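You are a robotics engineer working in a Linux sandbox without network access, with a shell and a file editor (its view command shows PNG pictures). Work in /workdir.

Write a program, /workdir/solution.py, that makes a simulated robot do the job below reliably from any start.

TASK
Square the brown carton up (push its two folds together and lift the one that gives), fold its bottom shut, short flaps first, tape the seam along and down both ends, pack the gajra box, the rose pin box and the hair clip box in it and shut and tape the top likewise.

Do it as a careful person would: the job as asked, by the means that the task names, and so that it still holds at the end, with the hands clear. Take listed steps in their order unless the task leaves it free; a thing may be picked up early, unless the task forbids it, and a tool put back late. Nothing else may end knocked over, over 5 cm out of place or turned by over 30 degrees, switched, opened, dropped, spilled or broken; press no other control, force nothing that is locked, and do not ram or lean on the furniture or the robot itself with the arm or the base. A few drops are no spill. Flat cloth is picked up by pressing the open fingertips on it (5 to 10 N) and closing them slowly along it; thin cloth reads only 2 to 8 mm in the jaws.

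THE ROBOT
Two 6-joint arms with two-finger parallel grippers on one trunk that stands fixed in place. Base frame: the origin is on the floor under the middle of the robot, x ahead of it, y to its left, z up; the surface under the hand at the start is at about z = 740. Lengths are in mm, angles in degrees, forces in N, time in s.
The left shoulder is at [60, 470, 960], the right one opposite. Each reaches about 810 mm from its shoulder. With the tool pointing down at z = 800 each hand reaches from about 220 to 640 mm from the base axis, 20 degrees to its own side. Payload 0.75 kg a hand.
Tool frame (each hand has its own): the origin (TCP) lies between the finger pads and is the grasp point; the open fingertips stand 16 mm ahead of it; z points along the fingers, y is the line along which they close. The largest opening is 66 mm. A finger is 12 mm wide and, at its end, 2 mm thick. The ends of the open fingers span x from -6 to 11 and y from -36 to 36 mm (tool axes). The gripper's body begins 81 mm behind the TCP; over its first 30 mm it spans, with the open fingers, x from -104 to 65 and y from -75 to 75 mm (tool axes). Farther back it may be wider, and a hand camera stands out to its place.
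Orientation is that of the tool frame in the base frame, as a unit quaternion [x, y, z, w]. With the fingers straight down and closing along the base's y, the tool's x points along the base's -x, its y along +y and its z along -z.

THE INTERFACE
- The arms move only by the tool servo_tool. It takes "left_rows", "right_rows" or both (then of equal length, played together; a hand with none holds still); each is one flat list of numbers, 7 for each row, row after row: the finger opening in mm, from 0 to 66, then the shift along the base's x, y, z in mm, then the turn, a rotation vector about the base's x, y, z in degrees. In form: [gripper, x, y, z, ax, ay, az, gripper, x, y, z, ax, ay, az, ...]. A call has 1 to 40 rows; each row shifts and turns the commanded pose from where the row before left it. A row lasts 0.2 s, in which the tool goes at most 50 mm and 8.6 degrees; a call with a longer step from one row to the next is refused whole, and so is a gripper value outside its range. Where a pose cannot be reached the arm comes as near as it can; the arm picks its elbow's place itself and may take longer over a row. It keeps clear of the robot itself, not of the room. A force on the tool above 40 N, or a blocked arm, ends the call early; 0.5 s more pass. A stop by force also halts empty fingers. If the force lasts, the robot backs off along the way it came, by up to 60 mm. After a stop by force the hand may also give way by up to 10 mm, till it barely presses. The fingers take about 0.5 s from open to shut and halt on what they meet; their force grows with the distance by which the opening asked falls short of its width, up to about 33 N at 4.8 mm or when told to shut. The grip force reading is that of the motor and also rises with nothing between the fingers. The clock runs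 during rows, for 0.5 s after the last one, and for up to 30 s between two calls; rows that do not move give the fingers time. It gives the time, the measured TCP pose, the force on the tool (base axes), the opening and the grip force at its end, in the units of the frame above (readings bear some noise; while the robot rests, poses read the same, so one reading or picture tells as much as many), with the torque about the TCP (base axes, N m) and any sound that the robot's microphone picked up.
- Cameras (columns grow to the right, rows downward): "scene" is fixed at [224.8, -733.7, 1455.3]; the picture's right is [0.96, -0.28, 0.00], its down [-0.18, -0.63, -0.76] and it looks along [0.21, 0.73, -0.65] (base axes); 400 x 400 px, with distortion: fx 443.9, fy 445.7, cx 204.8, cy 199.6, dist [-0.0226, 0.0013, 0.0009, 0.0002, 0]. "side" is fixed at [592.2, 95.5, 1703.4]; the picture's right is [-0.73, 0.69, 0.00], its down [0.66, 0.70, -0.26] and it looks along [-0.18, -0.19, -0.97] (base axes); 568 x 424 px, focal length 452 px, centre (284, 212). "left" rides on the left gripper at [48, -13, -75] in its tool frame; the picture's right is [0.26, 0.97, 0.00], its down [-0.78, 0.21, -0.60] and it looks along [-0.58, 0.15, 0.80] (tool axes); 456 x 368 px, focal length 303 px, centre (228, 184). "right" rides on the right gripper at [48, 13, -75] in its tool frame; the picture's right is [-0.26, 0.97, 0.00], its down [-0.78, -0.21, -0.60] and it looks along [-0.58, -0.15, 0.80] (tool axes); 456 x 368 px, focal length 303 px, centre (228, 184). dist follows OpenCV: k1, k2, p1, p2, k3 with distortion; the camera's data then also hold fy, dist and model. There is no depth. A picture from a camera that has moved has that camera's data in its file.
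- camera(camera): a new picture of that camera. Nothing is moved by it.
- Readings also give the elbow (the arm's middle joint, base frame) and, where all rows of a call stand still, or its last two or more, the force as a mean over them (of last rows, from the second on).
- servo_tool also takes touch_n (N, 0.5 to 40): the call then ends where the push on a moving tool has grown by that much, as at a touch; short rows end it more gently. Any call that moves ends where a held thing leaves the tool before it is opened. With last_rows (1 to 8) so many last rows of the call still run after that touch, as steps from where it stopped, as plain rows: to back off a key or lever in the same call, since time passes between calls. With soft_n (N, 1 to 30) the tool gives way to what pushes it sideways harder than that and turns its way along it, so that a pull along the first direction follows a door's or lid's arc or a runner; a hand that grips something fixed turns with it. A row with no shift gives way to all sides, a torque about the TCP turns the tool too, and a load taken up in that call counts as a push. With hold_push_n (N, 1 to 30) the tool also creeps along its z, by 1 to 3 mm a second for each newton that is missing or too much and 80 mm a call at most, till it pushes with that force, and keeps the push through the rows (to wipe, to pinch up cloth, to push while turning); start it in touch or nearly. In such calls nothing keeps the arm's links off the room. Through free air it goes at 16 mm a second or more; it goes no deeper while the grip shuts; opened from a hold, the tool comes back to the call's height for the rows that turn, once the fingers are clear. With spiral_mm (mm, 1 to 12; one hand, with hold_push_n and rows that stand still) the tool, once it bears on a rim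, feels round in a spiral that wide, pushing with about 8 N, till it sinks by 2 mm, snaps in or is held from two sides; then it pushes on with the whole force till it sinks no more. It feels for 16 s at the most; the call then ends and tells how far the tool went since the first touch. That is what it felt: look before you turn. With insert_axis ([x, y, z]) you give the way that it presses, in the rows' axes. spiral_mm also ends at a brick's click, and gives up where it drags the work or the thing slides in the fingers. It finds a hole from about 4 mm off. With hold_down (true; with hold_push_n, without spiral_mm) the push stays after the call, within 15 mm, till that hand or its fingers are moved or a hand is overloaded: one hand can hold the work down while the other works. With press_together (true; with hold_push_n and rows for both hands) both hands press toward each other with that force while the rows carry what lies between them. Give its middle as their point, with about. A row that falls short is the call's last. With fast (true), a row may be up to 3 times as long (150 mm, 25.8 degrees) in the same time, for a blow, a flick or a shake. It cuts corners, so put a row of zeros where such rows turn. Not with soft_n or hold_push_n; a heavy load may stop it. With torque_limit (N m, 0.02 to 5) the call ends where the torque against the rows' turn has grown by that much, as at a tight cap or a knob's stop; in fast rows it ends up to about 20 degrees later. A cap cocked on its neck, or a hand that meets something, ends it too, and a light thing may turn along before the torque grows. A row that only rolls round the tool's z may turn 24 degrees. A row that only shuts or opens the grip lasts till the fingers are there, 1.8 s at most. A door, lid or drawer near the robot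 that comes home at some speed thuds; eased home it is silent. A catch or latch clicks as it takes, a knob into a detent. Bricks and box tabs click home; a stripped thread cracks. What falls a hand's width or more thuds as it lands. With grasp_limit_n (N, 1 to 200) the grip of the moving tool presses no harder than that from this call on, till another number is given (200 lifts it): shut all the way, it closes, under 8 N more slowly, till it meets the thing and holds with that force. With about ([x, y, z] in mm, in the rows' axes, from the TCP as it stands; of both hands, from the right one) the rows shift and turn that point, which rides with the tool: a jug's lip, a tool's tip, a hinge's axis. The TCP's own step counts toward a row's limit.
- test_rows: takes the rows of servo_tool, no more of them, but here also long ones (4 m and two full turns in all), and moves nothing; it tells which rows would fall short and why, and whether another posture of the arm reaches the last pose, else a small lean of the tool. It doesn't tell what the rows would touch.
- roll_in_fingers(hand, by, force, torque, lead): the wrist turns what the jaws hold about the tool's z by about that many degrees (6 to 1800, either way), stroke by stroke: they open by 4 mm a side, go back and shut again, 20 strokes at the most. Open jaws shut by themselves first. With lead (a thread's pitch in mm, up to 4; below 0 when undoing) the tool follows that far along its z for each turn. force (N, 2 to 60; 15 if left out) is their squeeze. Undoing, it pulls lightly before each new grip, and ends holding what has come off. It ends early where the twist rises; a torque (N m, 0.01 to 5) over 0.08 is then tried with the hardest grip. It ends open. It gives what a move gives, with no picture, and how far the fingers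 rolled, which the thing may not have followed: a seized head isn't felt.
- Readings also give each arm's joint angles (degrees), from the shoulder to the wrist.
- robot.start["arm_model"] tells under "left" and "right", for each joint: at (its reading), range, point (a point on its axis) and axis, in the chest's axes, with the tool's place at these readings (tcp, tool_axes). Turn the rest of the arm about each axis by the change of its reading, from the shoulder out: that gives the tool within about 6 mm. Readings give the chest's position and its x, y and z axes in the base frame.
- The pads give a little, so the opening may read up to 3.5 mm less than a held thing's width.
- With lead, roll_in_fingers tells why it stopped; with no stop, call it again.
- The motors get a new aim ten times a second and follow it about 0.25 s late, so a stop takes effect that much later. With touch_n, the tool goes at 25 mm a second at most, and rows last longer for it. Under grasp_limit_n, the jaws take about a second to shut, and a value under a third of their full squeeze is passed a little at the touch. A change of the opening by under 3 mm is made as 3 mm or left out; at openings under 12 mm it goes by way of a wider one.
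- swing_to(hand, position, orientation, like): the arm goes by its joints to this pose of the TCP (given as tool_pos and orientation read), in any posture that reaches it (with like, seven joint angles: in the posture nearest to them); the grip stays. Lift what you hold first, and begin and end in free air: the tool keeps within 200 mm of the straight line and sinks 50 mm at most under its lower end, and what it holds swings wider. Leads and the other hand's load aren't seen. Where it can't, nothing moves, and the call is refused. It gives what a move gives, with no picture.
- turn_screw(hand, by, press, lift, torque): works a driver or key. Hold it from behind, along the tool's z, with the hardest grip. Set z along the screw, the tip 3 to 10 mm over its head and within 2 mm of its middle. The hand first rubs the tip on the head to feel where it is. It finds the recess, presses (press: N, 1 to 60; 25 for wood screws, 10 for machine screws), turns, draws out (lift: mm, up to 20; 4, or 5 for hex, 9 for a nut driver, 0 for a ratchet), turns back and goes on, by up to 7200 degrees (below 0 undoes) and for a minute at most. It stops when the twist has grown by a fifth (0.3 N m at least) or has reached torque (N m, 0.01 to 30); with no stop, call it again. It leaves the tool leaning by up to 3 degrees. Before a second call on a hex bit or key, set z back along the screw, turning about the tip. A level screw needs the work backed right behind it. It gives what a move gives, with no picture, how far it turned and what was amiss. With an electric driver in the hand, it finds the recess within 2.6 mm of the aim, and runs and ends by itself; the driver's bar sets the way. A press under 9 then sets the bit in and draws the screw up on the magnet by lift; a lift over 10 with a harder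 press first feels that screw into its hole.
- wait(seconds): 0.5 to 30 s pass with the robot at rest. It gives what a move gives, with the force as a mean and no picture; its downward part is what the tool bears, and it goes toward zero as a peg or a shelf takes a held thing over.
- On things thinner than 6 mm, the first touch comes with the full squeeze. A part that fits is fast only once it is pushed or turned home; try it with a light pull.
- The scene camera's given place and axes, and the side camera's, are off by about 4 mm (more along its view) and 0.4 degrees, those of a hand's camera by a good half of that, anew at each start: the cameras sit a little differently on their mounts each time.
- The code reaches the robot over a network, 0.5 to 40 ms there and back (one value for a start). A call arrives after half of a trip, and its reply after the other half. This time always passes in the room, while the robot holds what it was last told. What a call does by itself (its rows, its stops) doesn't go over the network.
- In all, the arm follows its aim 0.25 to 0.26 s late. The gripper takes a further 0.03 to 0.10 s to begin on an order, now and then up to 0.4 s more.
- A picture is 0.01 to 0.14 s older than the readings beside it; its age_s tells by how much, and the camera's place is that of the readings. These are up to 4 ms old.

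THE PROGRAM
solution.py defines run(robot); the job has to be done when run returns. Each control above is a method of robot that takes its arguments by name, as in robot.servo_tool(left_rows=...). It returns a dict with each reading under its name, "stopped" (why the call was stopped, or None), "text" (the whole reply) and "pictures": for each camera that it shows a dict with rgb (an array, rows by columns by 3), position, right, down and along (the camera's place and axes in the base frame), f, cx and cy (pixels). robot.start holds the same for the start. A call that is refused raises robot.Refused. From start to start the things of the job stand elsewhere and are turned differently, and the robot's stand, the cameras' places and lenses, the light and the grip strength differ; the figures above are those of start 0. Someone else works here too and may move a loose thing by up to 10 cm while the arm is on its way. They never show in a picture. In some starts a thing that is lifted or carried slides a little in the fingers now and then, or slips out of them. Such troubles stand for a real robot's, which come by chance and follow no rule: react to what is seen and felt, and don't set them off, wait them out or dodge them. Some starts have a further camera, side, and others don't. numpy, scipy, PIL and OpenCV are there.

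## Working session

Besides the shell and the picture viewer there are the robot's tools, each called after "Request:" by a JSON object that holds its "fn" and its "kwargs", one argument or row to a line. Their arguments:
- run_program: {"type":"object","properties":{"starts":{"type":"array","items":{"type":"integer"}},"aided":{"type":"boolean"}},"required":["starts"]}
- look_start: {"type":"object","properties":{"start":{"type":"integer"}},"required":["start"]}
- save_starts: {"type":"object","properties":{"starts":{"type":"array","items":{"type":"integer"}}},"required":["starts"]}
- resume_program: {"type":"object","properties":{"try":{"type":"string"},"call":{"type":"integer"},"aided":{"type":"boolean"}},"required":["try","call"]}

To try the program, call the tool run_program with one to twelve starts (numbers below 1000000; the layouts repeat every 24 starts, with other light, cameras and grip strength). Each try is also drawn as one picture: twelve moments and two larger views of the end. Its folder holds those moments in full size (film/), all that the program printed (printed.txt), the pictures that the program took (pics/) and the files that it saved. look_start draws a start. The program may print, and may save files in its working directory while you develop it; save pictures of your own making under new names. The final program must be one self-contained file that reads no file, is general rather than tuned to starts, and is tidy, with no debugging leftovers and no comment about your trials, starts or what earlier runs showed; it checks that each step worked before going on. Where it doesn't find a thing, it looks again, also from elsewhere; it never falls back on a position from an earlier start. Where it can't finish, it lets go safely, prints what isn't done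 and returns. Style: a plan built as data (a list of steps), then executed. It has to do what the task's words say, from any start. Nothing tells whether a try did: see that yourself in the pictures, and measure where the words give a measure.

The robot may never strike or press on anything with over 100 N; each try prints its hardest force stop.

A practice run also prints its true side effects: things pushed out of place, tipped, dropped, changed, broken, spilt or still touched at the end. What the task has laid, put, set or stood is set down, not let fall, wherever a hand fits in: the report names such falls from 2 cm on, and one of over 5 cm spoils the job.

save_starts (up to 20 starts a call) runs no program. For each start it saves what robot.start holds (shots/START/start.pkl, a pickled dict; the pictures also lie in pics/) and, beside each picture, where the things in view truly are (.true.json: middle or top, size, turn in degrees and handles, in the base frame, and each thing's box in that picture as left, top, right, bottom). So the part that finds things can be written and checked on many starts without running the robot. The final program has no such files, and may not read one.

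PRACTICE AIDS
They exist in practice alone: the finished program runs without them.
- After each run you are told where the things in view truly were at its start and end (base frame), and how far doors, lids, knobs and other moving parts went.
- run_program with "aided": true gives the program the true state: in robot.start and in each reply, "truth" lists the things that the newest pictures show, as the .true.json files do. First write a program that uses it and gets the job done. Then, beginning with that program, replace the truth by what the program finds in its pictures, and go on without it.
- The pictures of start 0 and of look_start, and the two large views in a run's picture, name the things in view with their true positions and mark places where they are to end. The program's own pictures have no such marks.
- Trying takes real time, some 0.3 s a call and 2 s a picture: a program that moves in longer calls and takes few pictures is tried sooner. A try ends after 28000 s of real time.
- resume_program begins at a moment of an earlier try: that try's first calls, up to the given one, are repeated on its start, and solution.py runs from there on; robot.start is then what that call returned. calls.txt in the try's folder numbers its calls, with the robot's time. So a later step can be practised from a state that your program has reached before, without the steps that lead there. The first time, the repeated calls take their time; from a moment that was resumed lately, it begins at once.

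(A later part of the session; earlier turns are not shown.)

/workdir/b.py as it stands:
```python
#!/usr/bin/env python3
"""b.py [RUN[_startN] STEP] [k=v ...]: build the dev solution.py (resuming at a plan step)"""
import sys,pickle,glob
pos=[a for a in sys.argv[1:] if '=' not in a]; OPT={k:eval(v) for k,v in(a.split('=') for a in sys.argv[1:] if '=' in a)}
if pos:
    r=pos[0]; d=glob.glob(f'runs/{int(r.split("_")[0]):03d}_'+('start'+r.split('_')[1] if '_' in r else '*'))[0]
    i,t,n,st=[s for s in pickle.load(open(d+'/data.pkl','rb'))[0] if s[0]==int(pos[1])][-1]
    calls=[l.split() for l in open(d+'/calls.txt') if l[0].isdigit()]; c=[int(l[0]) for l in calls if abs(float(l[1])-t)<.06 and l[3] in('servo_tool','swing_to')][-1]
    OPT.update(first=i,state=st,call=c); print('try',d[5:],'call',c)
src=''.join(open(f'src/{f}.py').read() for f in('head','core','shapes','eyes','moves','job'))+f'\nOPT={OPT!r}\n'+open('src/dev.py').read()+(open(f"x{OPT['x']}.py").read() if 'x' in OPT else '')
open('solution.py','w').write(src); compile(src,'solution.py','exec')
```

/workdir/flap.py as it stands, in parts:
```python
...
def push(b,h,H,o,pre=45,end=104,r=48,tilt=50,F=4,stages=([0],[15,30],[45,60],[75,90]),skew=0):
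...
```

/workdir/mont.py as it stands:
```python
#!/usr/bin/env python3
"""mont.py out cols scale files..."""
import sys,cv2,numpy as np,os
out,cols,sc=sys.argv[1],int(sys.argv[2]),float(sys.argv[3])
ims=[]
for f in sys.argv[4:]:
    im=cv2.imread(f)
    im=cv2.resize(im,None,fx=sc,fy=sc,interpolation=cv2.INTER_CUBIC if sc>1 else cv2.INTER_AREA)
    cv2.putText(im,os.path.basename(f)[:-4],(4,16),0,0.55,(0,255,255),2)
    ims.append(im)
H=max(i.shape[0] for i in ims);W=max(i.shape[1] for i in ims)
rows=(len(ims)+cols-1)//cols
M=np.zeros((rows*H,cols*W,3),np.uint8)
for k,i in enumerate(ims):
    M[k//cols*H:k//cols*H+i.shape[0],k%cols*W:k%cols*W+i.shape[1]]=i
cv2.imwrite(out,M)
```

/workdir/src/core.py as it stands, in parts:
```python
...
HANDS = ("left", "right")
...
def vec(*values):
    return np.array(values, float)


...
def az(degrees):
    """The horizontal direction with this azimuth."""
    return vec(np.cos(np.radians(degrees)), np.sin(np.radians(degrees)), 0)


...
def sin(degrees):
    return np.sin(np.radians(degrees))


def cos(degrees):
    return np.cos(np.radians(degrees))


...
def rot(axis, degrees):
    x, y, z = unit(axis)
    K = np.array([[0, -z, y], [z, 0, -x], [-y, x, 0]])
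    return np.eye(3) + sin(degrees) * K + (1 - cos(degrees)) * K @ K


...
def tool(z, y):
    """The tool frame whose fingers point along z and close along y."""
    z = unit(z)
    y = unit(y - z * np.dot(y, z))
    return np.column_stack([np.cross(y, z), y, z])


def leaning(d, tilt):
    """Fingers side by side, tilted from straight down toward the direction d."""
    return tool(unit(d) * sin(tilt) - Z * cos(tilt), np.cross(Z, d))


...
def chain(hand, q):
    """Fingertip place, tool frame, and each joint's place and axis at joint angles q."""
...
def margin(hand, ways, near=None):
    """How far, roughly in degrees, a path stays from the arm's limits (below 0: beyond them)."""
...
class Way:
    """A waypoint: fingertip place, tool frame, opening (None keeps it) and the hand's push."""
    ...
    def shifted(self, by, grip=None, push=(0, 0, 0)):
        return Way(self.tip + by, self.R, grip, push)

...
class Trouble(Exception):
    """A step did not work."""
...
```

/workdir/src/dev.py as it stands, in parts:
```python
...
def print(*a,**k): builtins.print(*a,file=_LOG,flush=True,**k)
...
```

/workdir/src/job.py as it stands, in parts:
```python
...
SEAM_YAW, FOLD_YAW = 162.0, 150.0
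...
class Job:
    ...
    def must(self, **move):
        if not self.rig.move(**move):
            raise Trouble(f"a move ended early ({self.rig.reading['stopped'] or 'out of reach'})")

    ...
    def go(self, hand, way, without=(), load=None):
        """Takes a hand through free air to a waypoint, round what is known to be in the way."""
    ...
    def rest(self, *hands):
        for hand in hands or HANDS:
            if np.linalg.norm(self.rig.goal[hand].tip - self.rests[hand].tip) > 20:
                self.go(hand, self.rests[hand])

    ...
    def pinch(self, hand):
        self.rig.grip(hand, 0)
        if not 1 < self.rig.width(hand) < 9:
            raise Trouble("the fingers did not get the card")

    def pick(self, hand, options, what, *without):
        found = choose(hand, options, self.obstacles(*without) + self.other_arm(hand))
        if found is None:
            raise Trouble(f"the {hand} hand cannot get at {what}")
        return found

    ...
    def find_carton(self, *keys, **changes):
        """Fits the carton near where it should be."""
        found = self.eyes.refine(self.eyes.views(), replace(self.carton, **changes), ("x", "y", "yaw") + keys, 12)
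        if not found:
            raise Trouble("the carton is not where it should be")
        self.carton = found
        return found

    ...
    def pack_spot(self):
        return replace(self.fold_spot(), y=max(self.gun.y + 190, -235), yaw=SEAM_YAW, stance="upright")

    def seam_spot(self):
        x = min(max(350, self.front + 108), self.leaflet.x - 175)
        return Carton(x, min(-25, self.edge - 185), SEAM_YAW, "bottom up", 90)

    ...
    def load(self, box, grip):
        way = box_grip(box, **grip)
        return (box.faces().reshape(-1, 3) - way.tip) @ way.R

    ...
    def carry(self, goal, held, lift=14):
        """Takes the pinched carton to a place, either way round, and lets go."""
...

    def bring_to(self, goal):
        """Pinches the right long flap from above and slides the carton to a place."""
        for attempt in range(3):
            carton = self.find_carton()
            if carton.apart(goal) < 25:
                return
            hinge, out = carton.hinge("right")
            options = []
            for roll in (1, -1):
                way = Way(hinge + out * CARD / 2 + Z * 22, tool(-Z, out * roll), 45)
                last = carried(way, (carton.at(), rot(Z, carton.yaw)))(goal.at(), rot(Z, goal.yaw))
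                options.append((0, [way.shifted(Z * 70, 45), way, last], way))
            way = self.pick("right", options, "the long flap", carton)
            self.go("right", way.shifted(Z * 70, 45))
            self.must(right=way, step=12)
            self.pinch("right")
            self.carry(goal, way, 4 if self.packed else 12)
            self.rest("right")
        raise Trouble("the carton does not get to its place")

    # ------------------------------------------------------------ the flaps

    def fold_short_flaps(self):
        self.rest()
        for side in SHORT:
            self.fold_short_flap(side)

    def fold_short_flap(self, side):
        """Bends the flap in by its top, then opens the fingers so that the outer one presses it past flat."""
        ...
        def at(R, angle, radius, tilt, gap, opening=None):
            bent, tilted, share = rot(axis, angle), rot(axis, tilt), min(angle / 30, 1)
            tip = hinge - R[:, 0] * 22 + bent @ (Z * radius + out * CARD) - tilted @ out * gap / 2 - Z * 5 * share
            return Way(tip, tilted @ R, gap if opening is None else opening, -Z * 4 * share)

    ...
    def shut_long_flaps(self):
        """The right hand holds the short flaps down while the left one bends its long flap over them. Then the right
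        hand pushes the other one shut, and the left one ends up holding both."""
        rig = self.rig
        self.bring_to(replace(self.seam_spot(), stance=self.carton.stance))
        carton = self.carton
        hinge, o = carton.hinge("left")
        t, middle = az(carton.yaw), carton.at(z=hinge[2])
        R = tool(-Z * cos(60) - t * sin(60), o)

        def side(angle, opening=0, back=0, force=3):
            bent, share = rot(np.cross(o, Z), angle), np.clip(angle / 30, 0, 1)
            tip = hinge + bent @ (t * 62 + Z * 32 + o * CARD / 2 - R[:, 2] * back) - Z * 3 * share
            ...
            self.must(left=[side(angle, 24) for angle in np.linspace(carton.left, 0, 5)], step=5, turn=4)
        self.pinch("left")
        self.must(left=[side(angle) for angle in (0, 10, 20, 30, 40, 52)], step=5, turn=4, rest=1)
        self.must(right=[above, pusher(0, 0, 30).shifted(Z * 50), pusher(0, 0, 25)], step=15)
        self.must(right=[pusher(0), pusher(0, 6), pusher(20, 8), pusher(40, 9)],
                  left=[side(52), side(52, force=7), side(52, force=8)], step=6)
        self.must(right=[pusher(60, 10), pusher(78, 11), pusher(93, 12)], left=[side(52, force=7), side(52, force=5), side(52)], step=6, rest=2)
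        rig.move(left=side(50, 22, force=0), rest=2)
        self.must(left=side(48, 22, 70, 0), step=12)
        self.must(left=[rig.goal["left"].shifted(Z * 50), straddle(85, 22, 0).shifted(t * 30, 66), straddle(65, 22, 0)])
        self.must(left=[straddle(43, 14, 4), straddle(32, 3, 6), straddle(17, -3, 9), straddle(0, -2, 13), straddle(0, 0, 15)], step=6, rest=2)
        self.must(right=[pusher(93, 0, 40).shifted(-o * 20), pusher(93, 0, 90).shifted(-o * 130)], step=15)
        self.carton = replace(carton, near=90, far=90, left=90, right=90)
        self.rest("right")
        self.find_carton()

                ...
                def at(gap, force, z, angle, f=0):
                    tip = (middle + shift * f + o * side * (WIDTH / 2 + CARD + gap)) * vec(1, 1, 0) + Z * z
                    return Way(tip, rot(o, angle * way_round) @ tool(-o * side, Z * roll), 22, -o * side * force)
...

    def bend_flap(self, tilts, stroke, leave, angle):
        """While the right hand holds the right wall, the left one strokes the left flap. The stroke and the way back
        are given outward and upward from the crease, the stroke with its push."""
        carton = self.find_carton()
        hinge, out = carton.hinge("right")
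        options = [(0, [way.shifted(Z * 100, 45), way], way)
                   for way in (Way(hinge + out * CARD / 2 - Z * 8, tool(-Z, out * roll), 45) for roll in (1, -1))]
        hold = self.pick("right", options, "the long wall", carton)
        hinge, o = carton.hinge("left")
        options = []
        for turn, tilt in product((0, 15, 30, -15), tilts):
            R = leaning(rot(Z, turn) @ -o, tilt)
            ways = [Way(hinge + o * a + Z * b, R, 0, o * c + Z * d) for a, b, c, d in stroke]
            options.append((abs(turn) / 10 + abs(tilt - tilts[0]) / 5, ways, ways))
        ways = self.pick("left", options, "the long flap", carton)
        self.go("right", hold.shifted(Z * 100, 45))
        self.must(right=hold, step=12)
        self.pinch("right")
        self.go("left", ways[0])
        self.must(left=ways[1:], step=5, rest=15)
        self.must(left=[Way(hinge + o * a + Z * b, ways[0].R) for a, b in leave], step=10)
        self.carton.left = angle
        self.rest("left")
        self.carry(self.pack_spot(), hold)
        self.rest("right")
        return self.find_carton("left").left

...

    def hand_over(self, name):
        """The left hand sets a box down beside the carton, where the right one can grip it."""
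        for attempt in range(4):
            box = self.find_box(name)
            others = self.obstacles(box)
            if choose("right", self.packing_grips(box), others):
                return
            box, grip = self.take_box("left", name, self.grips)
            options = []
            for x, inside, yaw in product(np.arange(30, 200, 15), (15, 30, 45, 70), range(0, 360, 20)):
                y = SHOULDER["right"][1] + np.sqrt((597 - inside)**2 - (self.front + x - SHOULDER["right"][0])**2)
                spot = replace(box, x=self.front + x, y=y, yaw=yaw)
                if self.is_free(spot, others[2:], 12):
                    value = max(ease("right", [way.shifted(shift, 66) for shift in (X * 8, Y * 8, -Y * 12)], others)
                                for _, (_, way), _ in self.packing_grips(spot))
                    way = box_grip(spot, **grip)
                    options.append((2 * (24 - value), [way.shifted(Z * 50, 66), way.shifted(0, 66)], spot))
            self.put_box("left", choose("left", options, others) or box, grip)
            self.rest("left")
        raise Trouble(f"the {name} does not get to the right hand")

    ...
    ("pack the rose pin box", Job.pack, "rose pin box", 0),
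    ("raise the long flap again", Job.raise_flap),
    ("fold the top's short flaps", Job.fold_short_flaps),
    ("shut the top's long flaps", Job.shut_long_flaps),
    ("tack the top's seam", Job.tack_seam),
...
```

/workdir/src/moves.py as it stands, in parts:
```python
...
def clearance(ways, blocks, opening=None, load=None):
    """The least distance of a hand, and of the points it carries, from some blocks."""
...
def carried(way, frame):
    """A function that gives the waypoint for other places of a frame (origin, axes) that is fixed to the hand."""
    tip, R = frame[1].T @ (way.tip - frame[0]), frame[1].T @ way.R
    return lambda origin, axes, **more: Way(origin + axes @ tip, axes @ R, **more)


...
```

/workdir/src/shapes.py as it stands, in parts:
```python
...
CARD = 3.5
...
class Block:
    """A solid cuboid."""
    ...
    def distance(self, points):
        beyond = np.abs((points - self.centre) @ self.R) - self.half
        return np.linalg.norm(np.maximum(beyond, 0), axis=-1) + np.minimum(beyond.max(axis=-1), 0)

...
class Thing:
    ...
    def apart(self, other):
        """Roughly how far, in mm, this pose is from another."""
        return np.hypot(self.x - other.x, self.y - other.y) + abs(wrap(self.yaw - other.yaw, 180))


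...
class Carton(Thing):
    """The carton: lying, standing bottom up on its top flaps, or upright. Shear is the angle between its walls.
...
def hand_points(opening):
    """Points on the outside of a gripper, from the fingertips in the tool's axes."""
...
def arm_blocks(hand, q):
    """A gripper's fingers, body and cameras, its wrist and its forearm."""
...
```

View /workdir/v/a.png

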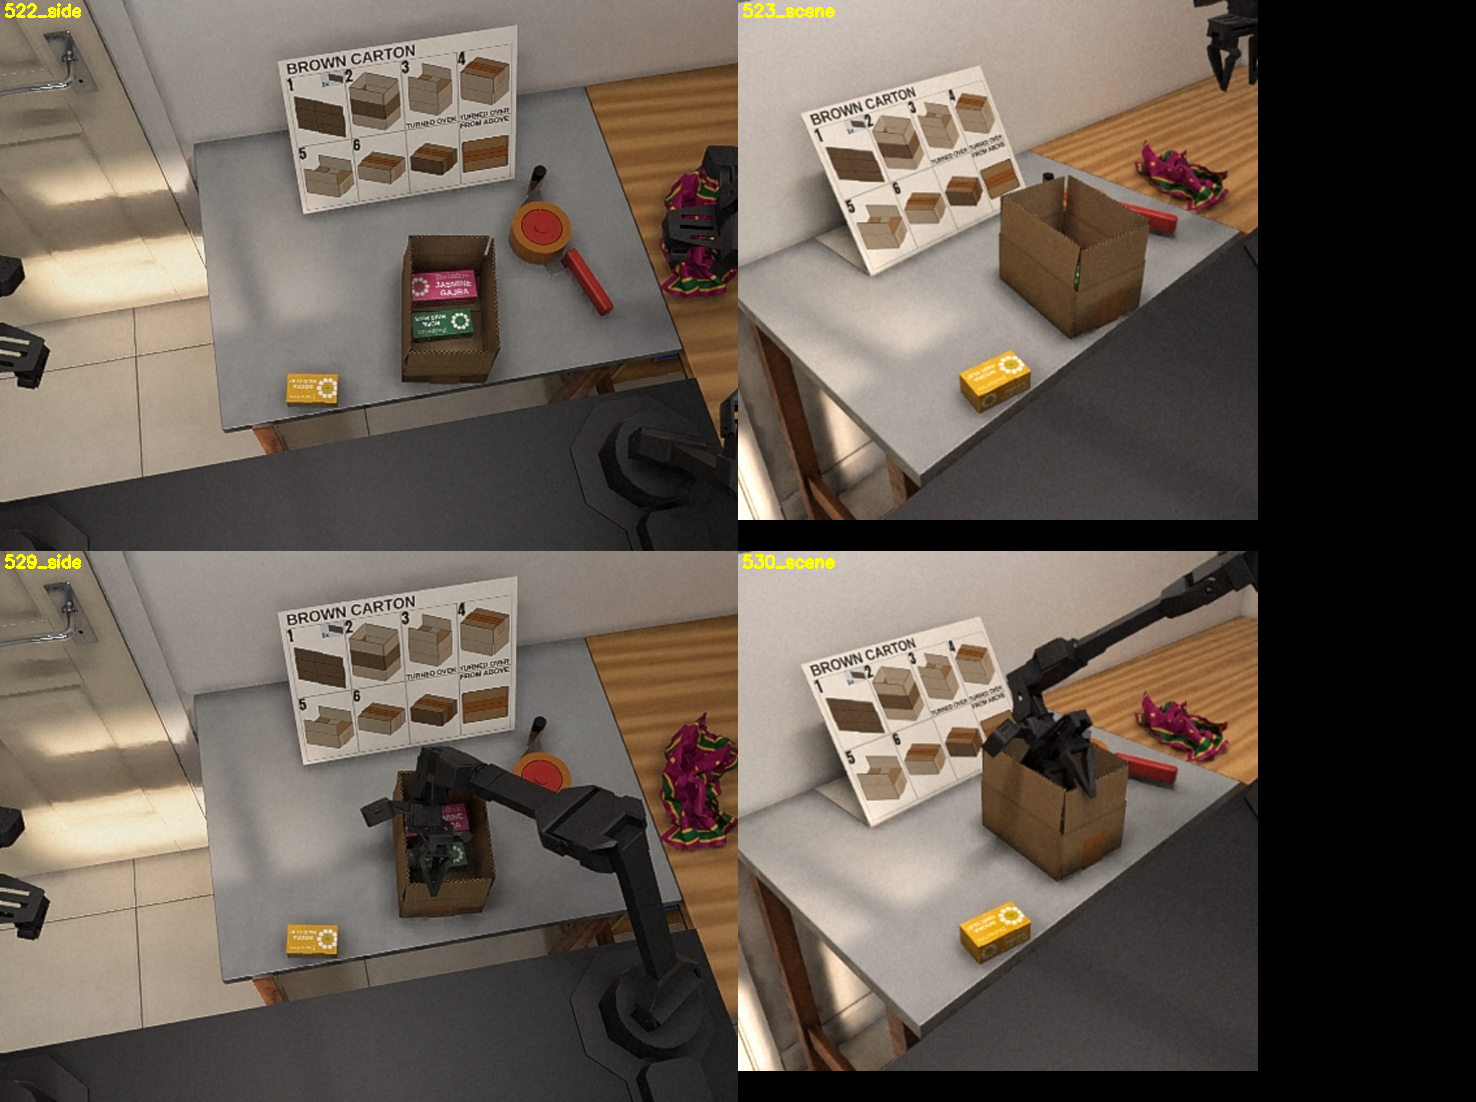

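```bash
cd /workdir && python3 - <<'E'
s=open('src/job.py').read()
a=s.index('    def bring_to(self, goal):'); b=s.index('    # ------------------------------------------------------------ the flaps')
s=s[:a]+'''    def hold_right_flap(self, goal, height):
        """Pinches the right long flap from above, down to this height over its crease, ready to carry it to a place."""
        carton, options = self.carton, []
        hinge, out = carton.hinge("right")
        for roll in (1, -1):
            way = Way(hinge + out * CARD / 2 + Z * height, tool(-Z, out * roll), 45)
            last = carried(way, (carton.at(), rot(Z, carton.yaw)))(goal.at(), rot(Z, goal.yaw))
            options.append((0, [way.shifted(Z * (92 - height), 45), way, last], way))
        way = self.pick("right", options, "the long flap", carton)
        self.go("right", way.shifted(Z * (92 - height), 45))
        self.must(right=way, step=12)
        self.pinch("right")
        return way

    def bring_to(self, goal):
        """Slides the standing carton to a place."""
        for attempt in range(3):
            if self.find_carton().apart(goal) < 25:
                return
            self.carry(goal, self.hold_right_flap(goal, 22), 4 if self.packed else 12)
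            self.rest("right")
        raise Trouble("the carton does not get to its place")

'''+s[b:]
a=s.index('    def bend_flap(self'); b=s.index('    def hand_over(self, name):')
s=s[:a]+'''    def bend_left_flap(self, tilts, stroke, leave):
        """Strokes the left flap with the left fingertips. The stroke and the way back are given outward and upward
        from the crease, the stroke with its push."""
        (hinge, o), options = self.carton.hinge("left"), []
        for turn, tilt in product((0, 15, 30, -15), tilts):
            R = leaning(rot(Z, turn) @ -o, tilt)
            ways = [Way(hinge + o * a + Z * b, R, 0, o * c + Z * d) for a, b, c, d in stroke]
            options.append((abs(turn) / 10 + abs(tilt - tilts[0]) / 5, ways, ways))
        ways = self.pick("left", options, "the long flap", self.carton)
        self.go("left", ways[0])
        self.must(left=ways[1:], step=5, rest=15)
        self.must(left=[Way(hinge + o * a + Z * b, ways[0].R) for a, b in leave], step=10)

    def open_flap(self):
        """Bends the left long flap outward to make room for the hand."""
        self.find_carton()
        hold = self.hold_right_flap(self.pack_spot(), -8)
        self.bend_left_flap((35, 45, 25), ((-15, 95, 0, 0), (-25, 50, 0, 0), (5, 42, 2, 0), (30, 28, 2, -2),
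                                           (42, 5, 0, -4), (42, -18, 0, -4)), ((42, 27), (42, 82)))
        self.carton.left = -60
        self.rest("left")
        self.carry(self.pack_spot(), hold)
        self.rest("right")
        self.find_carton("left")

    def raise_flap(self):
        """Pushes the left long flap back up against the folded short ones."""
        self.find_carton()
        hold = self.hold_right_flap(self.seam_spot(), 15)
        self.bend_left_flap((65, 55), ((110, -15, 0, 0), (52, -12, 0, 0), (50, 12, -1, 1), (35, 36, -2, 1),
                                       (5, 48, -3, 0), (-12, 48, -4, 0)), ((30, 48), (85, 55)))
        self.carton.left = -15
        self.rest("left")
        self.carry(self.seam_spot(), hold, 4)
        self.rest("right")
        self.find_carton("left")

'''+s[b:]
s=s.replace('''    ("raise the long flap again", Job.raise_flap),
    ("fold the top's short flaps", Job.fold_short_flaps),''','''    ("fold the top's short flaps", Job.fold_short_flaps),
    ("raise the long flap again", Job.raise_flap),''')
open('src/job.py','w').write(s)
E
./b.py 83 21 verbose=1
```

```text
try 083_start1 call 458
```

```bash
cd /workdir && ./b.py 82 20 verbose=1
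```

```text
try 082_start1 call 436
```

Request:
{"fn": "resume_program", "kwargs": {
  "try": "082_start1",
  "call": 436,
  "aided": true
}}

```text
start 1: the program ran to its end; ended at 1049 s after 50 calls; force stops 0; side effects: carton back top is still touched; carton right top is still touched; picture: runs/085_start1/film.png
truly, at the start (base frame, mm): brown carton middle [399.0, -132.0, 742.0], turned -96.0 degrees; gajra box middle [331.0, 94.0, 758.0], turned -87.0 degrees; brown carton inside top [360.0, -128.0, 813.0], turned -96.0 degrees; rose pin box middle [476.0, 47.0, 755.0], turned -46.0 degrees; hair clip box middle [611.0, 98.0, 757.0], turned 100.0 degrees; brown carton back wall middle [385.0, -271.0, 751.0], turned to 178.0 degrees (shut 90.0, open 0.0); brown carton back bottom flap middle [304.0, -263.0, 751.0], turned to 0.0 degrees (shut 90.0, open 0.0); brown carton right bottom flap middle [305.0, -293.0, 744.0], turned to -0.0 degrees (shut 90.0, open 0.0); brown carton front bottom flap middle [318.0, -124.0, 742.0], turned to 0.0 degrees (shut 90.0, open 0.0); brown carton left wall middle [402.0, -102.0, 748.0], turned to 2.0 degrees (shut 90.0, open 0.0); brown carton left bottom flap middle [325.0, -94.0, 748.0], turned to 0.0 degrees (shut 90.0, open 0.0); brown carton back top flap middle [466.0, -279.0, 751.0], turned to 0.0 degrees (shut 90.0, open 0.0); brown carton front top flap middle [480.0, -140.0, 742.0], turned to 0.0 degrees (shut 90.0, open 0.0); brown carton left top flap middle [479.0, -110.0, 748.0], turned to 0.0 degrees (shut 90.0, open 0.0); red tape gun middle [471.0, -481.0, 769.0], turned 2.0 degrees; carton leaflet middle [741.0, -231.0, 873.0], turned -89.0 degrees
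truly, at the end (base frame, mm): brown carton middle [340.0, -84.0, 787.0], turned 171.0 degrees; gajra box middle [412.0, -23.0, 765.0], turned -101.0 degrees; brown carton inside top [351.0, -13.0, 748.0], turned 171.0 degrees; rose pin box middle [351.0, -11.0, 759.0], turned 86.0 degrees; hair clip box middle [299.0, 115.0, 757.0], turned 80.0 degrees; brown carton right top flap middle [285.0, -2.0, 823.0], turned to 99.2 degrees (shut 90.0, open 0.0); brown carton front top flap middle [340.0, -84.0, 869.0], turned to -0.2 degrees (shut 90.0, open 0.0); brown carton back top flap middle [357.0, 34.0, 859.0], turned to 44.3 degrees (shut 90.0, open 0.0); brown carton left top flap middle [416.0, -24.0, 832.0], turned to 85.4 degrees (shut 90.0, open 0.0); brown carton right wall middle [250.0, 4.0, 787.0], turned to 89.2 degrees (shut 90.0, open 0.0); brown carton front bottom flap middle [346.0, -49.0, 742.0], turned to 90.0 degrees (shut 90.0, open 0.0); brown carton back wall middle [361.0, 58.0, 787.0], turned to 90.8 degrees (shut 90.0, open 0.0); brown carton right bottom flap middle [285.0, -2.0, 745.0], turned to 89.7 degrees (shut 90.0, open 0.0); brown carton back bottom flap middle [356.0, 23.0, 742.0], turned to 90.0 degrees (shut 90.0, open 0.0); brown carton left bottom flap middle [416.0, -24.0, 745.0], turned to 89.7 degrees (shut 90.0, open 0.0); carton leaflet middle [741.0, -231.0, 873.0], turned -89.0 degrees
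truly, parts that move: brown carton back wall turns from 90 (shut) to 0 (open) degrees: 178 at the start, 90.8 to 178 on the way, 90.8 at the end; brown carton back bottom flap turns from 90 (shut) to 0 (open) degrees: 0 at the start, 0 to 90.2 on the way, 90 at the end; brown carton right bottom flap turns from 90 (shut) to 0 (open) degrees: -0 at the start, -0 to 89.9 on the way, 89.7 at the end; brown carton front bottom flap turns from 90 (shut) to 0 (open) degrees: 0 at the start, 0 to 90.1 on the way, 90 at the end; brown carton left wall turns from 90 (shut) to 0 (open) degrees: 2 at the start, 2 to 89.2 on the way, 89.2 at the end; brown carton left bottom flap turns from 90 (shut) to 0 (open) degrees: 0 at the start, 0 to 89.9 on the way, 89.7 at the end; brown carton back top flap turns from 90 (shut) to 0 (open) degrees: 0 at the start, -68.1 to 44.3 on the way, 44.3 at the end; brown carton front top flap turns from 90 (shut) to 0 (open) degrees: 0 at the start, -0.2 to 6.3 on the way, -0.2 at the end
```

```bash
cd /workdir && cat runs/085_start1/log.txt | cut -c1-200 | awk '/== 20/{s=1} /== 21/{s=0} !s' | head -150
```

```text
== 21 raise the long flap again [970|458] T 372,-225,180 sh91 f78,-0,74,-68
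  carton 369,-223,179 sh90 f70,0,70,-64 err -2,2,-1 T 372,-225,180 sh91 f78,-0,74,-68
   [982|463] R[367 -296 852] e[-1 -1 -1] F[0 -1 0] g45 T 372,-225,180 sh91 f78,-0,74,-68
   [984|464] R[368 -295 852] e[-1 -1 -1] F[1 0 3] g2 T 363,-222,187 sh91 f78,0,74,-68
   [1001|467] L[370 -167 891] e[0 -2 5] F[-2 9 3] g0 R[369 -303 851] e[1 -8 -2] F[-1 -5 8] g2 T 364,-225,186 sh91 f78,6,74,12
   [1003|468] L[373 -67 888] e[1 1 -5] F[2 -2 -2] g0 R[368 -297 852] e[0 -2 -1] F[1 1 7] g2 T 364,-222,187 sh91 f78,1,74,-8
   [1015|470] R[333 -95 853] e[-3 -2 1] F[-2 -4 3] g2 T 348,-20,170 sh91 f78,-0,74,-8
   [1017|471] R[334 -93 853] e[-2 0 1] F[0 -1 1] g45 T 348,-20,170 sh91 f78,-0,74,-8
   [1019|472] R[334 -94 950] e[-1 0 -2] F[1 0 -2] g45 T 348,-20,170 sh91 f78,-0,74,-8
  carton 343,-19,169 sh90 f70,0,70,-5 err -6,2,-1 T 348,-20,170 sh91 f78,-0,74,-8
== 22 shut the top's long flaps [1029|476] T 348,-20,170 sh91 f78,-0,74,-8
  carton 343,-19,169 sh90 f70,0,70,-5 err -6,2,-1 T 348,-20,170 sh91 f78,-0,74,-8
   [1043|481] L[298 66 870] e[1 0 0] F[-1 3 1] g44 R[342 -30 820] e[1 -1 2] F[-2 -4 3] g66 T 354,-13,171 sh91 f105,-0,87,-8
   [1044|482] L[299 67 870] e[2 1 0] F[-1 3 1] g2 R[343 -30 819] e[1 -1 1] F[-2 -3 2] g66 T 354,-18,171 sh91 f106,-0,83,-5
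   SHORT left  row 17 (row 17: the arm would meet the robot's body; short by 3.0 mm and 4.0 degrees)
   [1048|483] L[292 38 858] e[1 0 1] F[1 0 2] g2 R[339 -27 820] e[-2 2 2] F[-2 -1 1] g66 T 351,-13,172 sh91 f105,-0,85,44
   SHORT left  row 1 (row 1: the arm would meet the robot's body; short by 11.0 mm and 7.0 degrees)
   [1049|484] L[291 39 858] e[0 1 1] F[1 1 3] g2 R[340 -32 825] e[0 0 0] F[3 3 -1] g66 T 350,-13,172 sh91 f100,-0,85,44
!! FAILED Trouble('a move ended early (out of reach)') ['run:1705', 'shut_long_flaps:1275', 'must:843']
[1049|486] L[291 39 858] e[0 1 1] F[1 1 3] g2 R[340 -32 825] e[0 0 0] F[3 3 -1] g66 T 350,-13,172 sh91 f99,-0,85,44
real 123s
```

```bash
cd /workdir && cat > t8.py <<'E'
import numpy as np,pickle
np.set_printoptions(precision=0,suppress=True,linewidth=200)
exec(''.join(open(f'src/{f}.py').read() for f in('head','core','shapes','eyes','moves','job')))
SN,SH=pickle.load(open('runs/085_start1/data.pkl','rb'))
r=SH[-1][2]
q=np.delete(vec(*r['left_joint angles']),2); tip,R,pl,ax=chain('left',q)
plate=Block((20,0,780),np.eye(3),(300,1200,100))
P=hand_points(2); W=tip+P@R.T; d=plate.distance(W)
print(q,tip,pl[3]); 
for i in np.argsort(d)[:6]: print(P[i],W[i],d[i].round())
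E
python3 t8.py; grep -h "meet the robot's body" runs/*/log.txt | cut -c1-150 | sort | uniq -c | sort -rn | head -20; grep -l "meet the robot's body" runs/*/log.txt
```

```text
[ 86.  44.  88. -70.  81.  82.] [291.  39. 857.] [ 94.  -2. 934.]
[  33.  -75. -111.] [167. -10. 823.] -3.0
[  65.  -25. -111.] [162.  46. 840.] 10.0
[   0.  -75. -111.] [179. -34. 843.] 16.0
[ 33. -75. -88.] [188.  -6. 815.] 18.0
[ 65. -25. -81.] [189.  52. 829.] 19.0
[  33.  -38. -111.] [172.  15. 850.] 20.0
      2    extra {'right hand out of reach, approached as far as the arm can': "row 14 (row 14: the arm would meet the robot's body; short by 3.0 mm and 1.0 d
      1    SHORT left  row 17 (row 17: the arm would meet the robot's body; short by 3.0 mm and 4.0 degrees)
      1    SHORT left  row 1 (row 1: the arm would meet the robot's body; short by 11.0 mm and 7.0 degrees)
runs/020_start12/log.txt
runs/030_start12/log.txt
runs/085_start1/log.txt
```

```bash
cd /workdir && ./mont.py v/a.png 2 1.3 $(ls runs/085_start1/pics/*.png | tail -2); ls runs/085_start1
```

```text
calls.txt
data.pkl
film
film.png
log.txt
pics
printed.txt
solution.py
```

View /workdir/runs/085_start1/film.png

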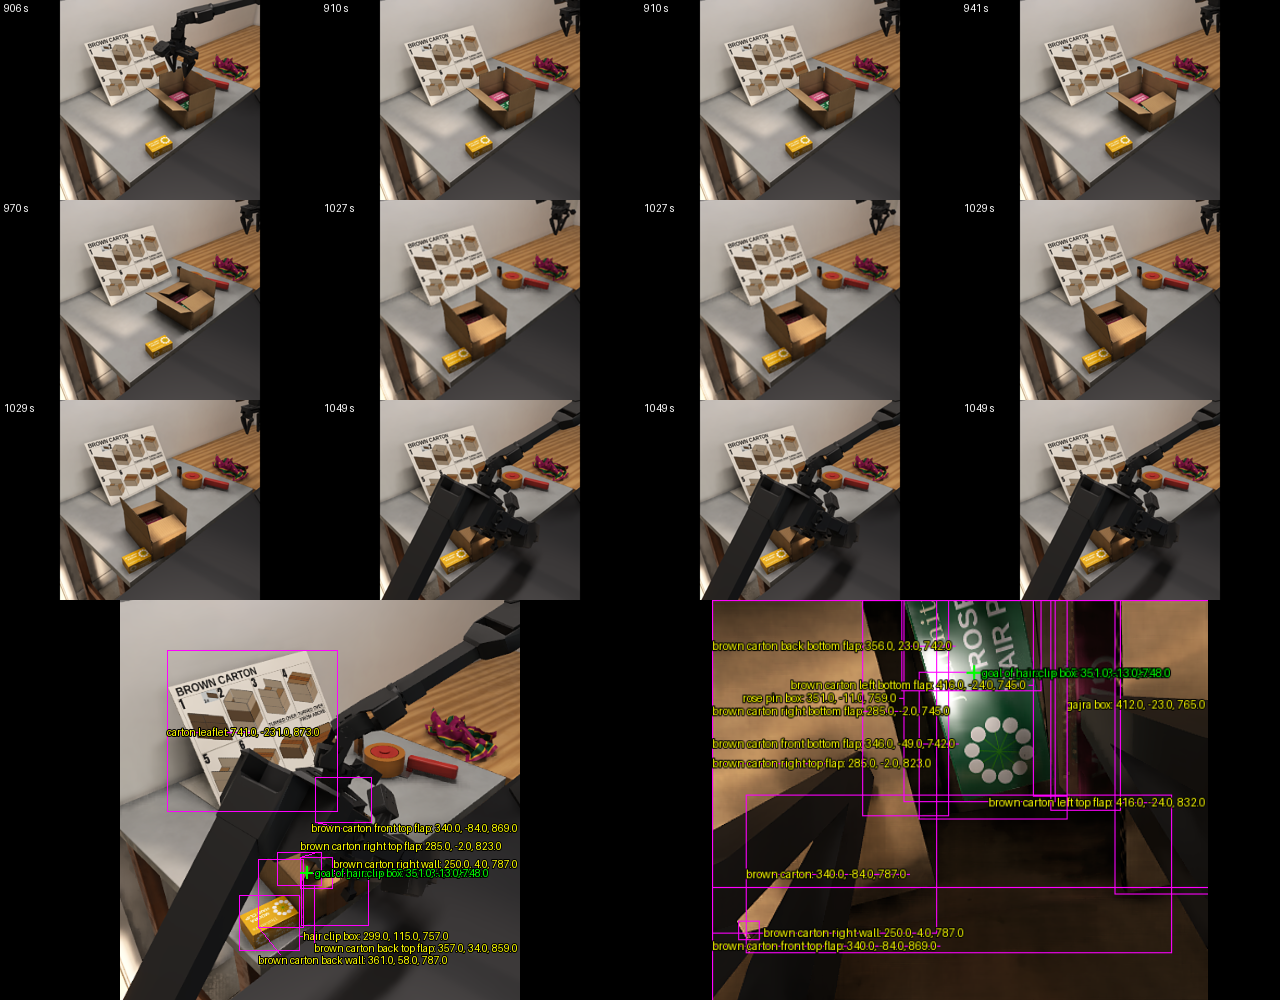

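```bash
cd /workdir && cat > t8.py <<'E'
import numpy as np
np.set_printoptions(precision=0,suppress=True,linewidth=200)
exec(''.join(open(f'src/{f}.py').read() for f in('head','core','shapes','eyes','moves','job')))
plate=[Block((20,0,780),np.eye(3),(300,1200,100))]
for cx,cy,yaw in((340,-20,170),(340,-30,155),(365,-25,162),(411,-25,162),(358,-67,162)):
    carton=Carton(cx,cy,yaw,'upright',90)
    hinge,o=carton.hinge('left'); t=az(yaw); out=[]
    for tl,last in((60,52),(52,52),(45,52),(38,52),(30,52)):
        R = tool(-Z * cos(tl) - t * sin(tl), o)
        def side(angle, opening=0, back=0):
            bent=rot(np.cross(o, Z), angle)
            return Way(hinge + bent @ (t * 62 + Z * 32 + o * CARD / 2 - R[:, 2] * back) - Z * 3, bent @ R, opening)
        ws=[side(-10,44,68),side(-10,44),side(0),side(25),side(last),side(48,22,70)]
        out.append((tl,round(margin('left',ws)),round(clearance(ws[:5],plate)),round(clearance(ws[5:],plate))))
    print(cx,cy,yaw,out)
E
python3 t8.py
```

```text
340 -20 170 [(60, 21, -6, 6), (52, 19, -3, 20), (45, 16, 1, 31), (38, 10, 11, 42), (30, 0, 22, 52)]
340 -30 155 [(60, 15, 3, 6), (52, 18, 2, 20), (45, 11, 3, 31), (38, 9, 10, 42), (30, 13, 19, 52)]
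365 -25 162 [(60, 20, 22, 6), (52, 22, 23, 20), (45, 16, 26, 31), (38, 14, 31, 42), (30, 13, 40, 53)]
411 -25 162 [(60, 20, 48, 14), (52, 18, 62, 30), (45, 12, 70, 44), (38, 11, 75, 58), (30, 10, 83, 73)]
358 -67 162 [(60, 19, 15, 6), (52, 17, 16, 20), (45, 14, 19, 31), (38, 8, 24, 42), (30, -6, 34, 52)]
```

```bash
cd /workdir && python3 - <<'E'
s=open('src/job.py').read()
s=s.replace('''        x = min(max(350, self.front + 108), self.leaflet.x - 175)
        return Carton(x, min(-25, self.edge - 185), SEAM_YAW, "bottom up", 90)''','''        upright = self.carton.stance == "upright"
        x = min(max(372 if upright else 350, self.front + 108), self.leaflet.x - 172)
        return Carton(x, min(-25, self.edge - 185), SEAM_YAW, "upright" if upright else "bottom up", 90)''')
s=s.replace('self.bring_to(replace(self.seam_spot(), stance=self.carton.stance))','self.bring_to(self.seam_spot())')
s=s.replace('self.must(left=side(48, 22, 70, 0), step=12)','self.must(left=side(48, 22, 70, 0).shifted(Z * 6), step=12)')
open('src/job.py','w').write(s)
E
./b.py 82 20 verbose=1
```

```text
try 082_start1 call 436
```

Request:
{"fn": "resume_program", "kwargs": {
  "try": "082_start1",
  "call": 436,
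  "aided": true
}}

```text
start 1: the program ran to its end; ended at 1054 s after 51 calls; force stops 0; side effects: carton back top is still touched; carton front top is still touched; picture: runs/086_start1/film.png
truly, at the start (base frame, mm): brown carton middle [399.0, -132.0, 742.0], turned -96.0 degrees; gajra box middle [331.0, 94.0, 758.0], turned -87.0 degrees; brown carton inside top [360.0, -128.0, 813.0], turned -96.0 degrees; rose pin box middle [476.0, 47.0, 755.0], turned -46.0 degrees; hair clip box middle [611.0, 98.0, 757.0], turned 100.0 degrees; brown carton back wall middle [385.0, -271.0, 751.0], turned to 178.0 degrees (shut 90.0, open 0.0); brown carton back bottom flap middle [304.0, -263.0, 751.0], turned to 0.0 degrees (shut 90.0, open 0.0); brown carton right bottom flap middle [305.0, -293.0, 744.0], turned to -0.0 degrees (shut 90.0, open 0.0); brown carton front bottom flap middle [318.0, -124.0, 742.0], turned to 0.0 degrees (shut 90.0, open 0.0); brown carton left wall middle [402.0, -102.0, 748.0], turned to 2.0 degrees (shut 90.0, open 0.0); brown carton left bottom flap middle [325.0, -94.0, 748.0], turned to 0.0 degrees (shut 90.0, open 0.0); brown carton back top flap middle [466.0, -279.0, 751.0], turned to 0.0 degrees (shut 90.0, open 0.0); brown carton front top flap middle [480.0, -140.0, 742.0], turned to 0.0 degrees (shut 90.0, open 0.0); brown carton left top flap middle [479.0, -110.0, 748.0], turned to 0.0 degrees (shut 90.0, open 0.0); red tape gun middle [471.0, -481.0, 769.0], turned 2.0 degrees; carton leaflet middle [741.0, -231.0, 873.0], turned -89.0 degrees
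truly, at the end (base frame, mm): brown carton middle [355.0, -79.0, 788.0], turned 171.0 degrees; gajra box middle [428.0, -18.0, 765.0], turned -96.0 degrees; brown carton inside top [366.0, -8.0, 748.0], turned 171.0 degrees; rose pin box middle [366.0, -5.0, 759.0], turned 85.0 degrees; hair clip box middle [302.0, 120.0, 757.0], turned 81.0 degrees; brown carton front top flap middle [356.0, -77.0, 869.0], turned to 2.8 degrees (shut 90.0, open 0.0); brown carton right top flap middle [300.0, 3.0, 831.0], turned to 87.4 degrees (shut 90.0, open 0.0); brown carton back top flap middle [371.0, 36.0, 855.0], turned to 51.5 degrees (shut 90.0, open 0.0); brown carton right wall middle [265.0, 8.0, 787.0], turned to 89.2 degrees (shut 90.0, open 0.0); brown carton back wall middle [375.0, 63.0, 787.0], turned to 90.8 degrees (shut 90.0, open 0.0); brown carton right bottom flap middle [300.0, 3.0, 745.0], turned to 89.7 degrees (shut 90.0, open 0.0); brown carton left top flap middle [431.0, -18.0, 832.0], turned to 86.3 degrees (shut 90.0, open 0.0); brown carton back bottom flap middle [370.0, 28.0, 742.0], turned to 90.0 degrees (shut 90.0, open 0.0); brown carton front bottom flap middle [361.0, -44.0, 742.0], turned to 89.9 degrees (shut 90.0, open 0.0); brown carton left bottom flap middle [431.0, -18.0, 746.0], turned to 89.7 degrees (shut 90.0, open 0.0); red tape gun middle [477.0, -467.0, 769.0], turned 16.0 degrees
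truly, parts that move: brown carton back wall turns from 90 (shut) to 0 (open) degrees: 178 at the start, 90.8 to 178 on the way, 90.8 at the end; brown carton back bottom flap turns from 90 (shut) to 0 (open) degrees: 0 at the start, 0 to 90.2 on the way, 90 at the end; brown carton right bottom flap turns from 90 (shut) to 0 (open) degrees: -0 at the start, -0 to 89.9 on the way, 89.7 at the end; brown carton front bottom flap turns from 90 (shut) to 0 (open) degrees: 0 at the start, 0 to 90.1 on the way, 89.9 at the end; brown carton left wall turns from 90 (shut) to 0 (open) degrees: 2 at the start, 2 to 89.2 on the way, 89.2 at the end; brown carton left bottom flap turns from 90 (shut) to 0 (open) degrees: 0 at the start, 0 to 89.9 on the way, 89.7 at the end; brown carton back top flap turns from 90 (shut) to 0 (open) degrees: 0 at the start, -68.1 to 51.5 on the way, 51.5 at the end; brown carton front top flap turns from 90 (shut) to 0 (open) degrees: 0 at the start, -1.5 to 6 on the way, 2.8 at the end
```

```bash
cd /workdir && cat runs/086_start1/log.txt | cut -c1-200 | awk '/== 20/{s=1} /== 22/{s=0} !s' | head -150
```

```text
== 22 shut the top's long flaps [1029|476] T 365,-20,170 sh91 f78,-0,74,-9
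  carton 362,-18,169 sh90 f70,0,70,-5 err -4,2,-1 T 365,-20,170 sh91 f78,-0,74,-9
   [1043|481] L[317 68 870] e[2 0 1] F[-2 3 1] g44 R[361 -29 820] e[1 -2 2] F[-3 -3 3] g66 T 370,-12,171 sh91 f104,-0,90,-9
   [1044|482] L[318 69 870] e[3 1 1] F[-1 2 1] g2 R[361 -29 819] e[1 -2 1] F[-2 -4 2] g66 T 372,-15,172 sh91 f105,-0,88,-5
   [1048|483] L[310 39 855] e[0 0 -2] F[2 1 2] g2 R[356 -23 820] e[-3 5 2] F[-2 1 1] g65 T 366,-8,173 sh91 f104,-0,87,50
   [1052|484] L[309 39 855] e[0 0 -1] F[0 2 2] g2 R[346 -123 886] e[1 -4 -2] F[0 1 1] g66 T 366,-8,172 sh91 f87,-2,86,50
   SHORT left  row 6 (row 6: the arm would meet the robot's body; short by 4.0 mm and 1.0 degrees)
   [1054|485] L[309 39 854] e[0 0 0] F[3 2 3] g2 R[346 -87 891] e[0 0 0] F[-2 -3 0] g66 T 365,-8,172 sh91 f87,2,86,52
!! FAILED Trouble('a move ended early (out of reach)') ['run:1706', 'shut_long_flaps:1277', 'must:843']
[1054|487] L[309 39 854] e[0 0 0] F[3 2 3] g2 R[346 -87 891] e[0 0 0] F[-2 -3 0] g66 T 365,-8,172 sh91 f87,3,86,52
real 143s
```

```bash
cd /workdir && cat > t8.py <<'E'
import numpy as np,pickle,sys,glob
np.set_printoptions(precision=0,suppress=True,linewidth=200)
exec(''.join(open(f'src/{f}.py').read() for f in('head','core','shapes','eyes','moves','job')))
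for run in sys.argv[1:]:
    SN,SH=pickle.load(open(glob.glob(f'runs/{run}_*')[0]+'/data.pkl','rb'))
    r=SH[-1][2]
    Q={h:np.delete(vec(*r[h+'_joint angles']),2) for h in HANDS}
    for h in HANDS:
        q=Q[h]; tip,R,pl,ax=chain(h,q); o=HANDS[h=='left']
        plate=Block((20,0,780),np.eye(3),(300,1200,100))
        P=hand_points(r[h+'_grip_width']); W=tip+P@R.T; d=plate.distance(W); e=np.min([b.distance(W) for b in arm_blocks(o,Q[o])],axis=0)
        print(h,q,tip,pl[3]); 
        for i in np.argsort(d)[:2]: print('  plate',P[i],W[i],d[i].round())
        for i in np.argsort(e)[:2]: print('  arm',P[i],W[i],e[i].round())
E
python3 t8.py 085 086; tail -4 runs/086_start1/calls.txt | cut -c1-300; grep -h "SHORT" runs/*/log.txt | sed -E 's/.*\(row [0-9]+: //; s/; short.*//' | sort | uniq -c
```

```text
left [ 86.  44.  88. -70.  81.  82.] [291.  39. 857.] [ 94.  -2. 934.]
  plate [  33.  -75. -111.] [167. -10. 823.] -3.0
  plate [  65.  -25. -111.] [162.  46. 840.] 10.0
  arm [-108.  -22. -111.] [227. -73. 946.] 35.0
  arm [-28.  23. -65.] [246.  23. 914.] 39.0
right [ 55.  32.  88.   8.  47. 151.] [341. -32. 825.] [ 330.  -87. 1033.]
  plate [-33. -75. -88.] [257. -71. 902.] 112.0
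  plate [-28. -55. -65.] [278. -64. 881.] 120.0
  arm [ 19. -44. -30.] [299. -13. 859.] 20.0
  arm [ 27. -50. -48.] [295.  -9. 878.] 26.0
left [ 84.  46.  85. -71.  83.  76.] [309.  38. 854.] [110. -10. 923.]
  plate [  65.  -25. -111.] [179.  48. 835.] 11.0
  plate [  33.  -75. -111.] [185.  -7. 813.] 15.0
  arm [-108.   22. -111.] [250. -55. 964.] 48.0
  arm [-108.  -22. -111.] [244. -82. 929.] 54.0
right [ 45.  13. 113.  41.  30. 115.] [347. -87. 891.] [ 323. -211. 1066.]
  plate [-33. -75. -88.] [ 258. -149.  943.] 143.0
  plate [-22. -50. -48.] [ 289. -123.  917.] 147.0
  arm [ 33. -75. -88.] [269. -97. 982.] 48.0
  arm [ 34. -55. -65.] [291. -87. 964.] 49.0
484 1052.3 s servo_tool
485 1054.2 s servo_tool
486 1054.3 s camera
487 1054.3 s camera
      1 joint 2 at its end (1 is at the shoulder)
      5 joint 2, 5 at its end (1 is at the shoulder)
      1 joint 4 at its end (1 is at the shoulder)
      3 joint 5 at its end (1 is at the shoulder)
      6 joint 6 at its end (1 is at the shoulder)
      1 the arm can't take that pose from this posture
      1 the arm would meet the other arm
      3 the arm would meet the robot's body
```

```bash
cd /workdir && cat lay.py && ls shots/1 shots/1/pics && cat t7.py | head -50
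```

```text
import json,glob,numpy as np,cv2
def truth(s):
    T={}
    for f in glob.glob(f'shots/{s}/pics/*.true.json'):
        d=json.load(open(f)); d=d if isinstance(d,list) else d['things']
        for t in d: T[t['name']]=t
    return T
def layout(s):
    T={}
    for d in glob.glob('shots/*'):
        if int(d[6:])%24==s%24: T.update(truth(d[6:]))
    return T
if __name__=='__main__':
  S=.4; ims=[]
  for s in range(24):
    T=layout(s); im=np.full((int(640*S),int(960*S),3),255,np.uint8)
    def px(p): return (int((300-p[1])*S),int((860-p[0])*S))
    def box(c,sz,yaw,col,th=1):
        a=np.radians(yaw); e=np.array([np.cos(a),np.sin(a)]); f=np.array([-e[1],e[0]]); c=np.array(c[:2])
        cv2.polylines(im,[np.array([px(c+e*sz[0]/2*i+f*sz[1]/2*j) for i,j in((1,1),(1,-1),(-1,-1),(-1,1))])],True,col,th)
    box([548,-132],[604,808],0,(150,150,150))
    for n,col in (('gajra box',(200,0,255)),('rose pin box',(0,150,0)),('hair clip box',(0,200,255)),('red tape gun',(0,0,255)),('carton leaflet',(0,0,0))):
        if n in T: box(T[n]['centre'],T[n]['size'],T[n]['yaw'],col,2)
    t=T['brown carton left wall']; v=-np.array(t['axis']); u=np.cross([0,0,1],v); c=np.array(t['pivot'])-u*30
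    box(c,[340,231],np.degrees(np.arctan2(u[1],u[0])),(30,80,140),2); cv2.circle(im,px(c+u*170),4,(255,0,0),-1)
    cv2.putText(im,str(s),(5,18),0,.6,(0,0,0),2); ims.append(im)
  cv2.imwrite('v/lay.png',np.vstack([np.hstack(ims[i*6:i*6+6]) for i in range(4)]))
shots/1:
pics
start.pkl

shots/1/pics:
000_left.json
000_left.png
000_left.true.json
000_right.json
000_right.png
000_right.true.json
000_scene.json
000_scene.png
000_scene.true.json
000_side.json
000_side.png
000_side.true.json
exec(open('t6.py').read().split("def held_from")[0])
exec('def true_carton'+open('src/dev.py').read().split('def true_carton')[1].split('def cs(')[0])
ims=[]
for run in map(int,sys.argv[1:]):
  SH=list(shots(run)); L=[i for i,s in enumerate(SH) if s[1]=='left']
  if run==75: SH.append([s for s in shots(76) if s[1]=="left"][0]); L=[len(SH)-1]+L[:3]
  if run==76: L=L[:3]
  b=SH[L[0]]; TRUTH=SH[L[1]-1][3]; C=true_carton(Carton(358,-9,172,'bottom up',90)); C=replace(C,near=90,far=90,left=90,right=90); est=replace(C,x=C.x-5,y=C.y+3,yaw=C.yaw+2.5)
  fk=Fake(b[2],pickle.load(open('shots/1/start.pkl','rb'))['pictures']); fk.start=pickle.load(open('shots/1/start.pkl','rb')); eyes=Eyes(Rig(fk)); fk.start=dict(b[2],pictures={'left':b[4]}); eyes.rig.reading=fk.start; print(eyes.white['left']*100); t0=time.time(); find=eyes.sight_along(est); print(time.time()-t0)
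  for i in L[1:]:
    s=SH[i]; fk.start=dict(s[2],pictures={'left':s[4]}); eyes.rig.reading=fk.start; tip,R=eyes.rig.pose('right'); r,G=truegun(s[3],R)
    G0=R@HALF_TURN@DOWN; p=tip+G0@vec(192,-36,28); t=az(est.yaw); exp=Nose(p[0],p[1],est.yaw,p[2],np.degrees(np.arctan2(-G0[:,0]@t,-G0[2,0])))
    t0=time.time(); f=find(exp); rel=lambda p,c:(p-c.at(z=905.5))@rot(Z,c.yaw)
    print(run,'true',rel(r,C),'sw %.0f'%np.degrees(np.arcsin(G[:,0]@np.cross(Z,t))),'exp',rel(p,est),'seen',f and (rel(f.at(0,f.aside,f.z),est),round(f.swing)),'%.1fs'%(time.time()-t0))
    im=s[4]['rgb'].copy(); v=eyes.last
    for th in(est,f or exp): k=v.outline(th.faces()); im[(k-cv2.erode(k,np.ones((3,3))))>0]=(0,255,0)
    im[v.evidence('tape')==0,2]=150; ims.append(im)
ims+=[ims[0]*0]*(-len(ims)%3); Image.fromarray(np.vstack([np.hstack(ims[i:i+3]) for i in range(0,len(ims),3)])).save('v/a.png')
```

```bash
cd /workdir && python3 -c "
import json;d=json.load(open('shots/1/pics/000_right.true.json'));d=d if isinstance(d,list) else d['things']
for t in d[:4]: print(t)
print(json.load(open('shots/1/pics/000_right.json')))"; ./mont.py v/a.png 4 0.7 shots/{0,1,2,3,4,5}/pics/000_{left,right}.png
```

```text
{'name': 'brown carton', 'centre': [399.0, -132.0, 742.0], 'size': [200.0, 91.0, 4.0], 'yaw': -96.0, 'tilt': 0, 'foot_top_z': [740.0, 743.0]}
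{'name': 'gajra box', 'centre': [331.0, 94.0, 758.0], 'size': [125.0, 52.0, 36.0], 'yaw': -87.0, 'tilt': 0, 'foot_top_z': [740.0, 776.0]}
{'name': 'brown carton inside', 'top': [360.0, -128.0, 813.0], 'size': [188.0, 128.0], 'yaw': -96.0}
{'name': 'rose pin box', 'centre': [476.0, 47.0, 755.0], 'size': [105.0, 45.0, 30.0], 'yaw': -46.0, 'tilt': 0, 'foot_top_z': [740.0, 770.0]}
{'position': [309.9, -201.0, 1045.3], 'right': [0.2508, 0.9679, -0.0167], 'down': [0.7863, -0.1936, 0.5867], 'along': [0.5647, -0.1604, -0.8096], 'f': 303.4, 'cx': 228.0, 'cy': 184.0, 'age_s': 0.024}
```

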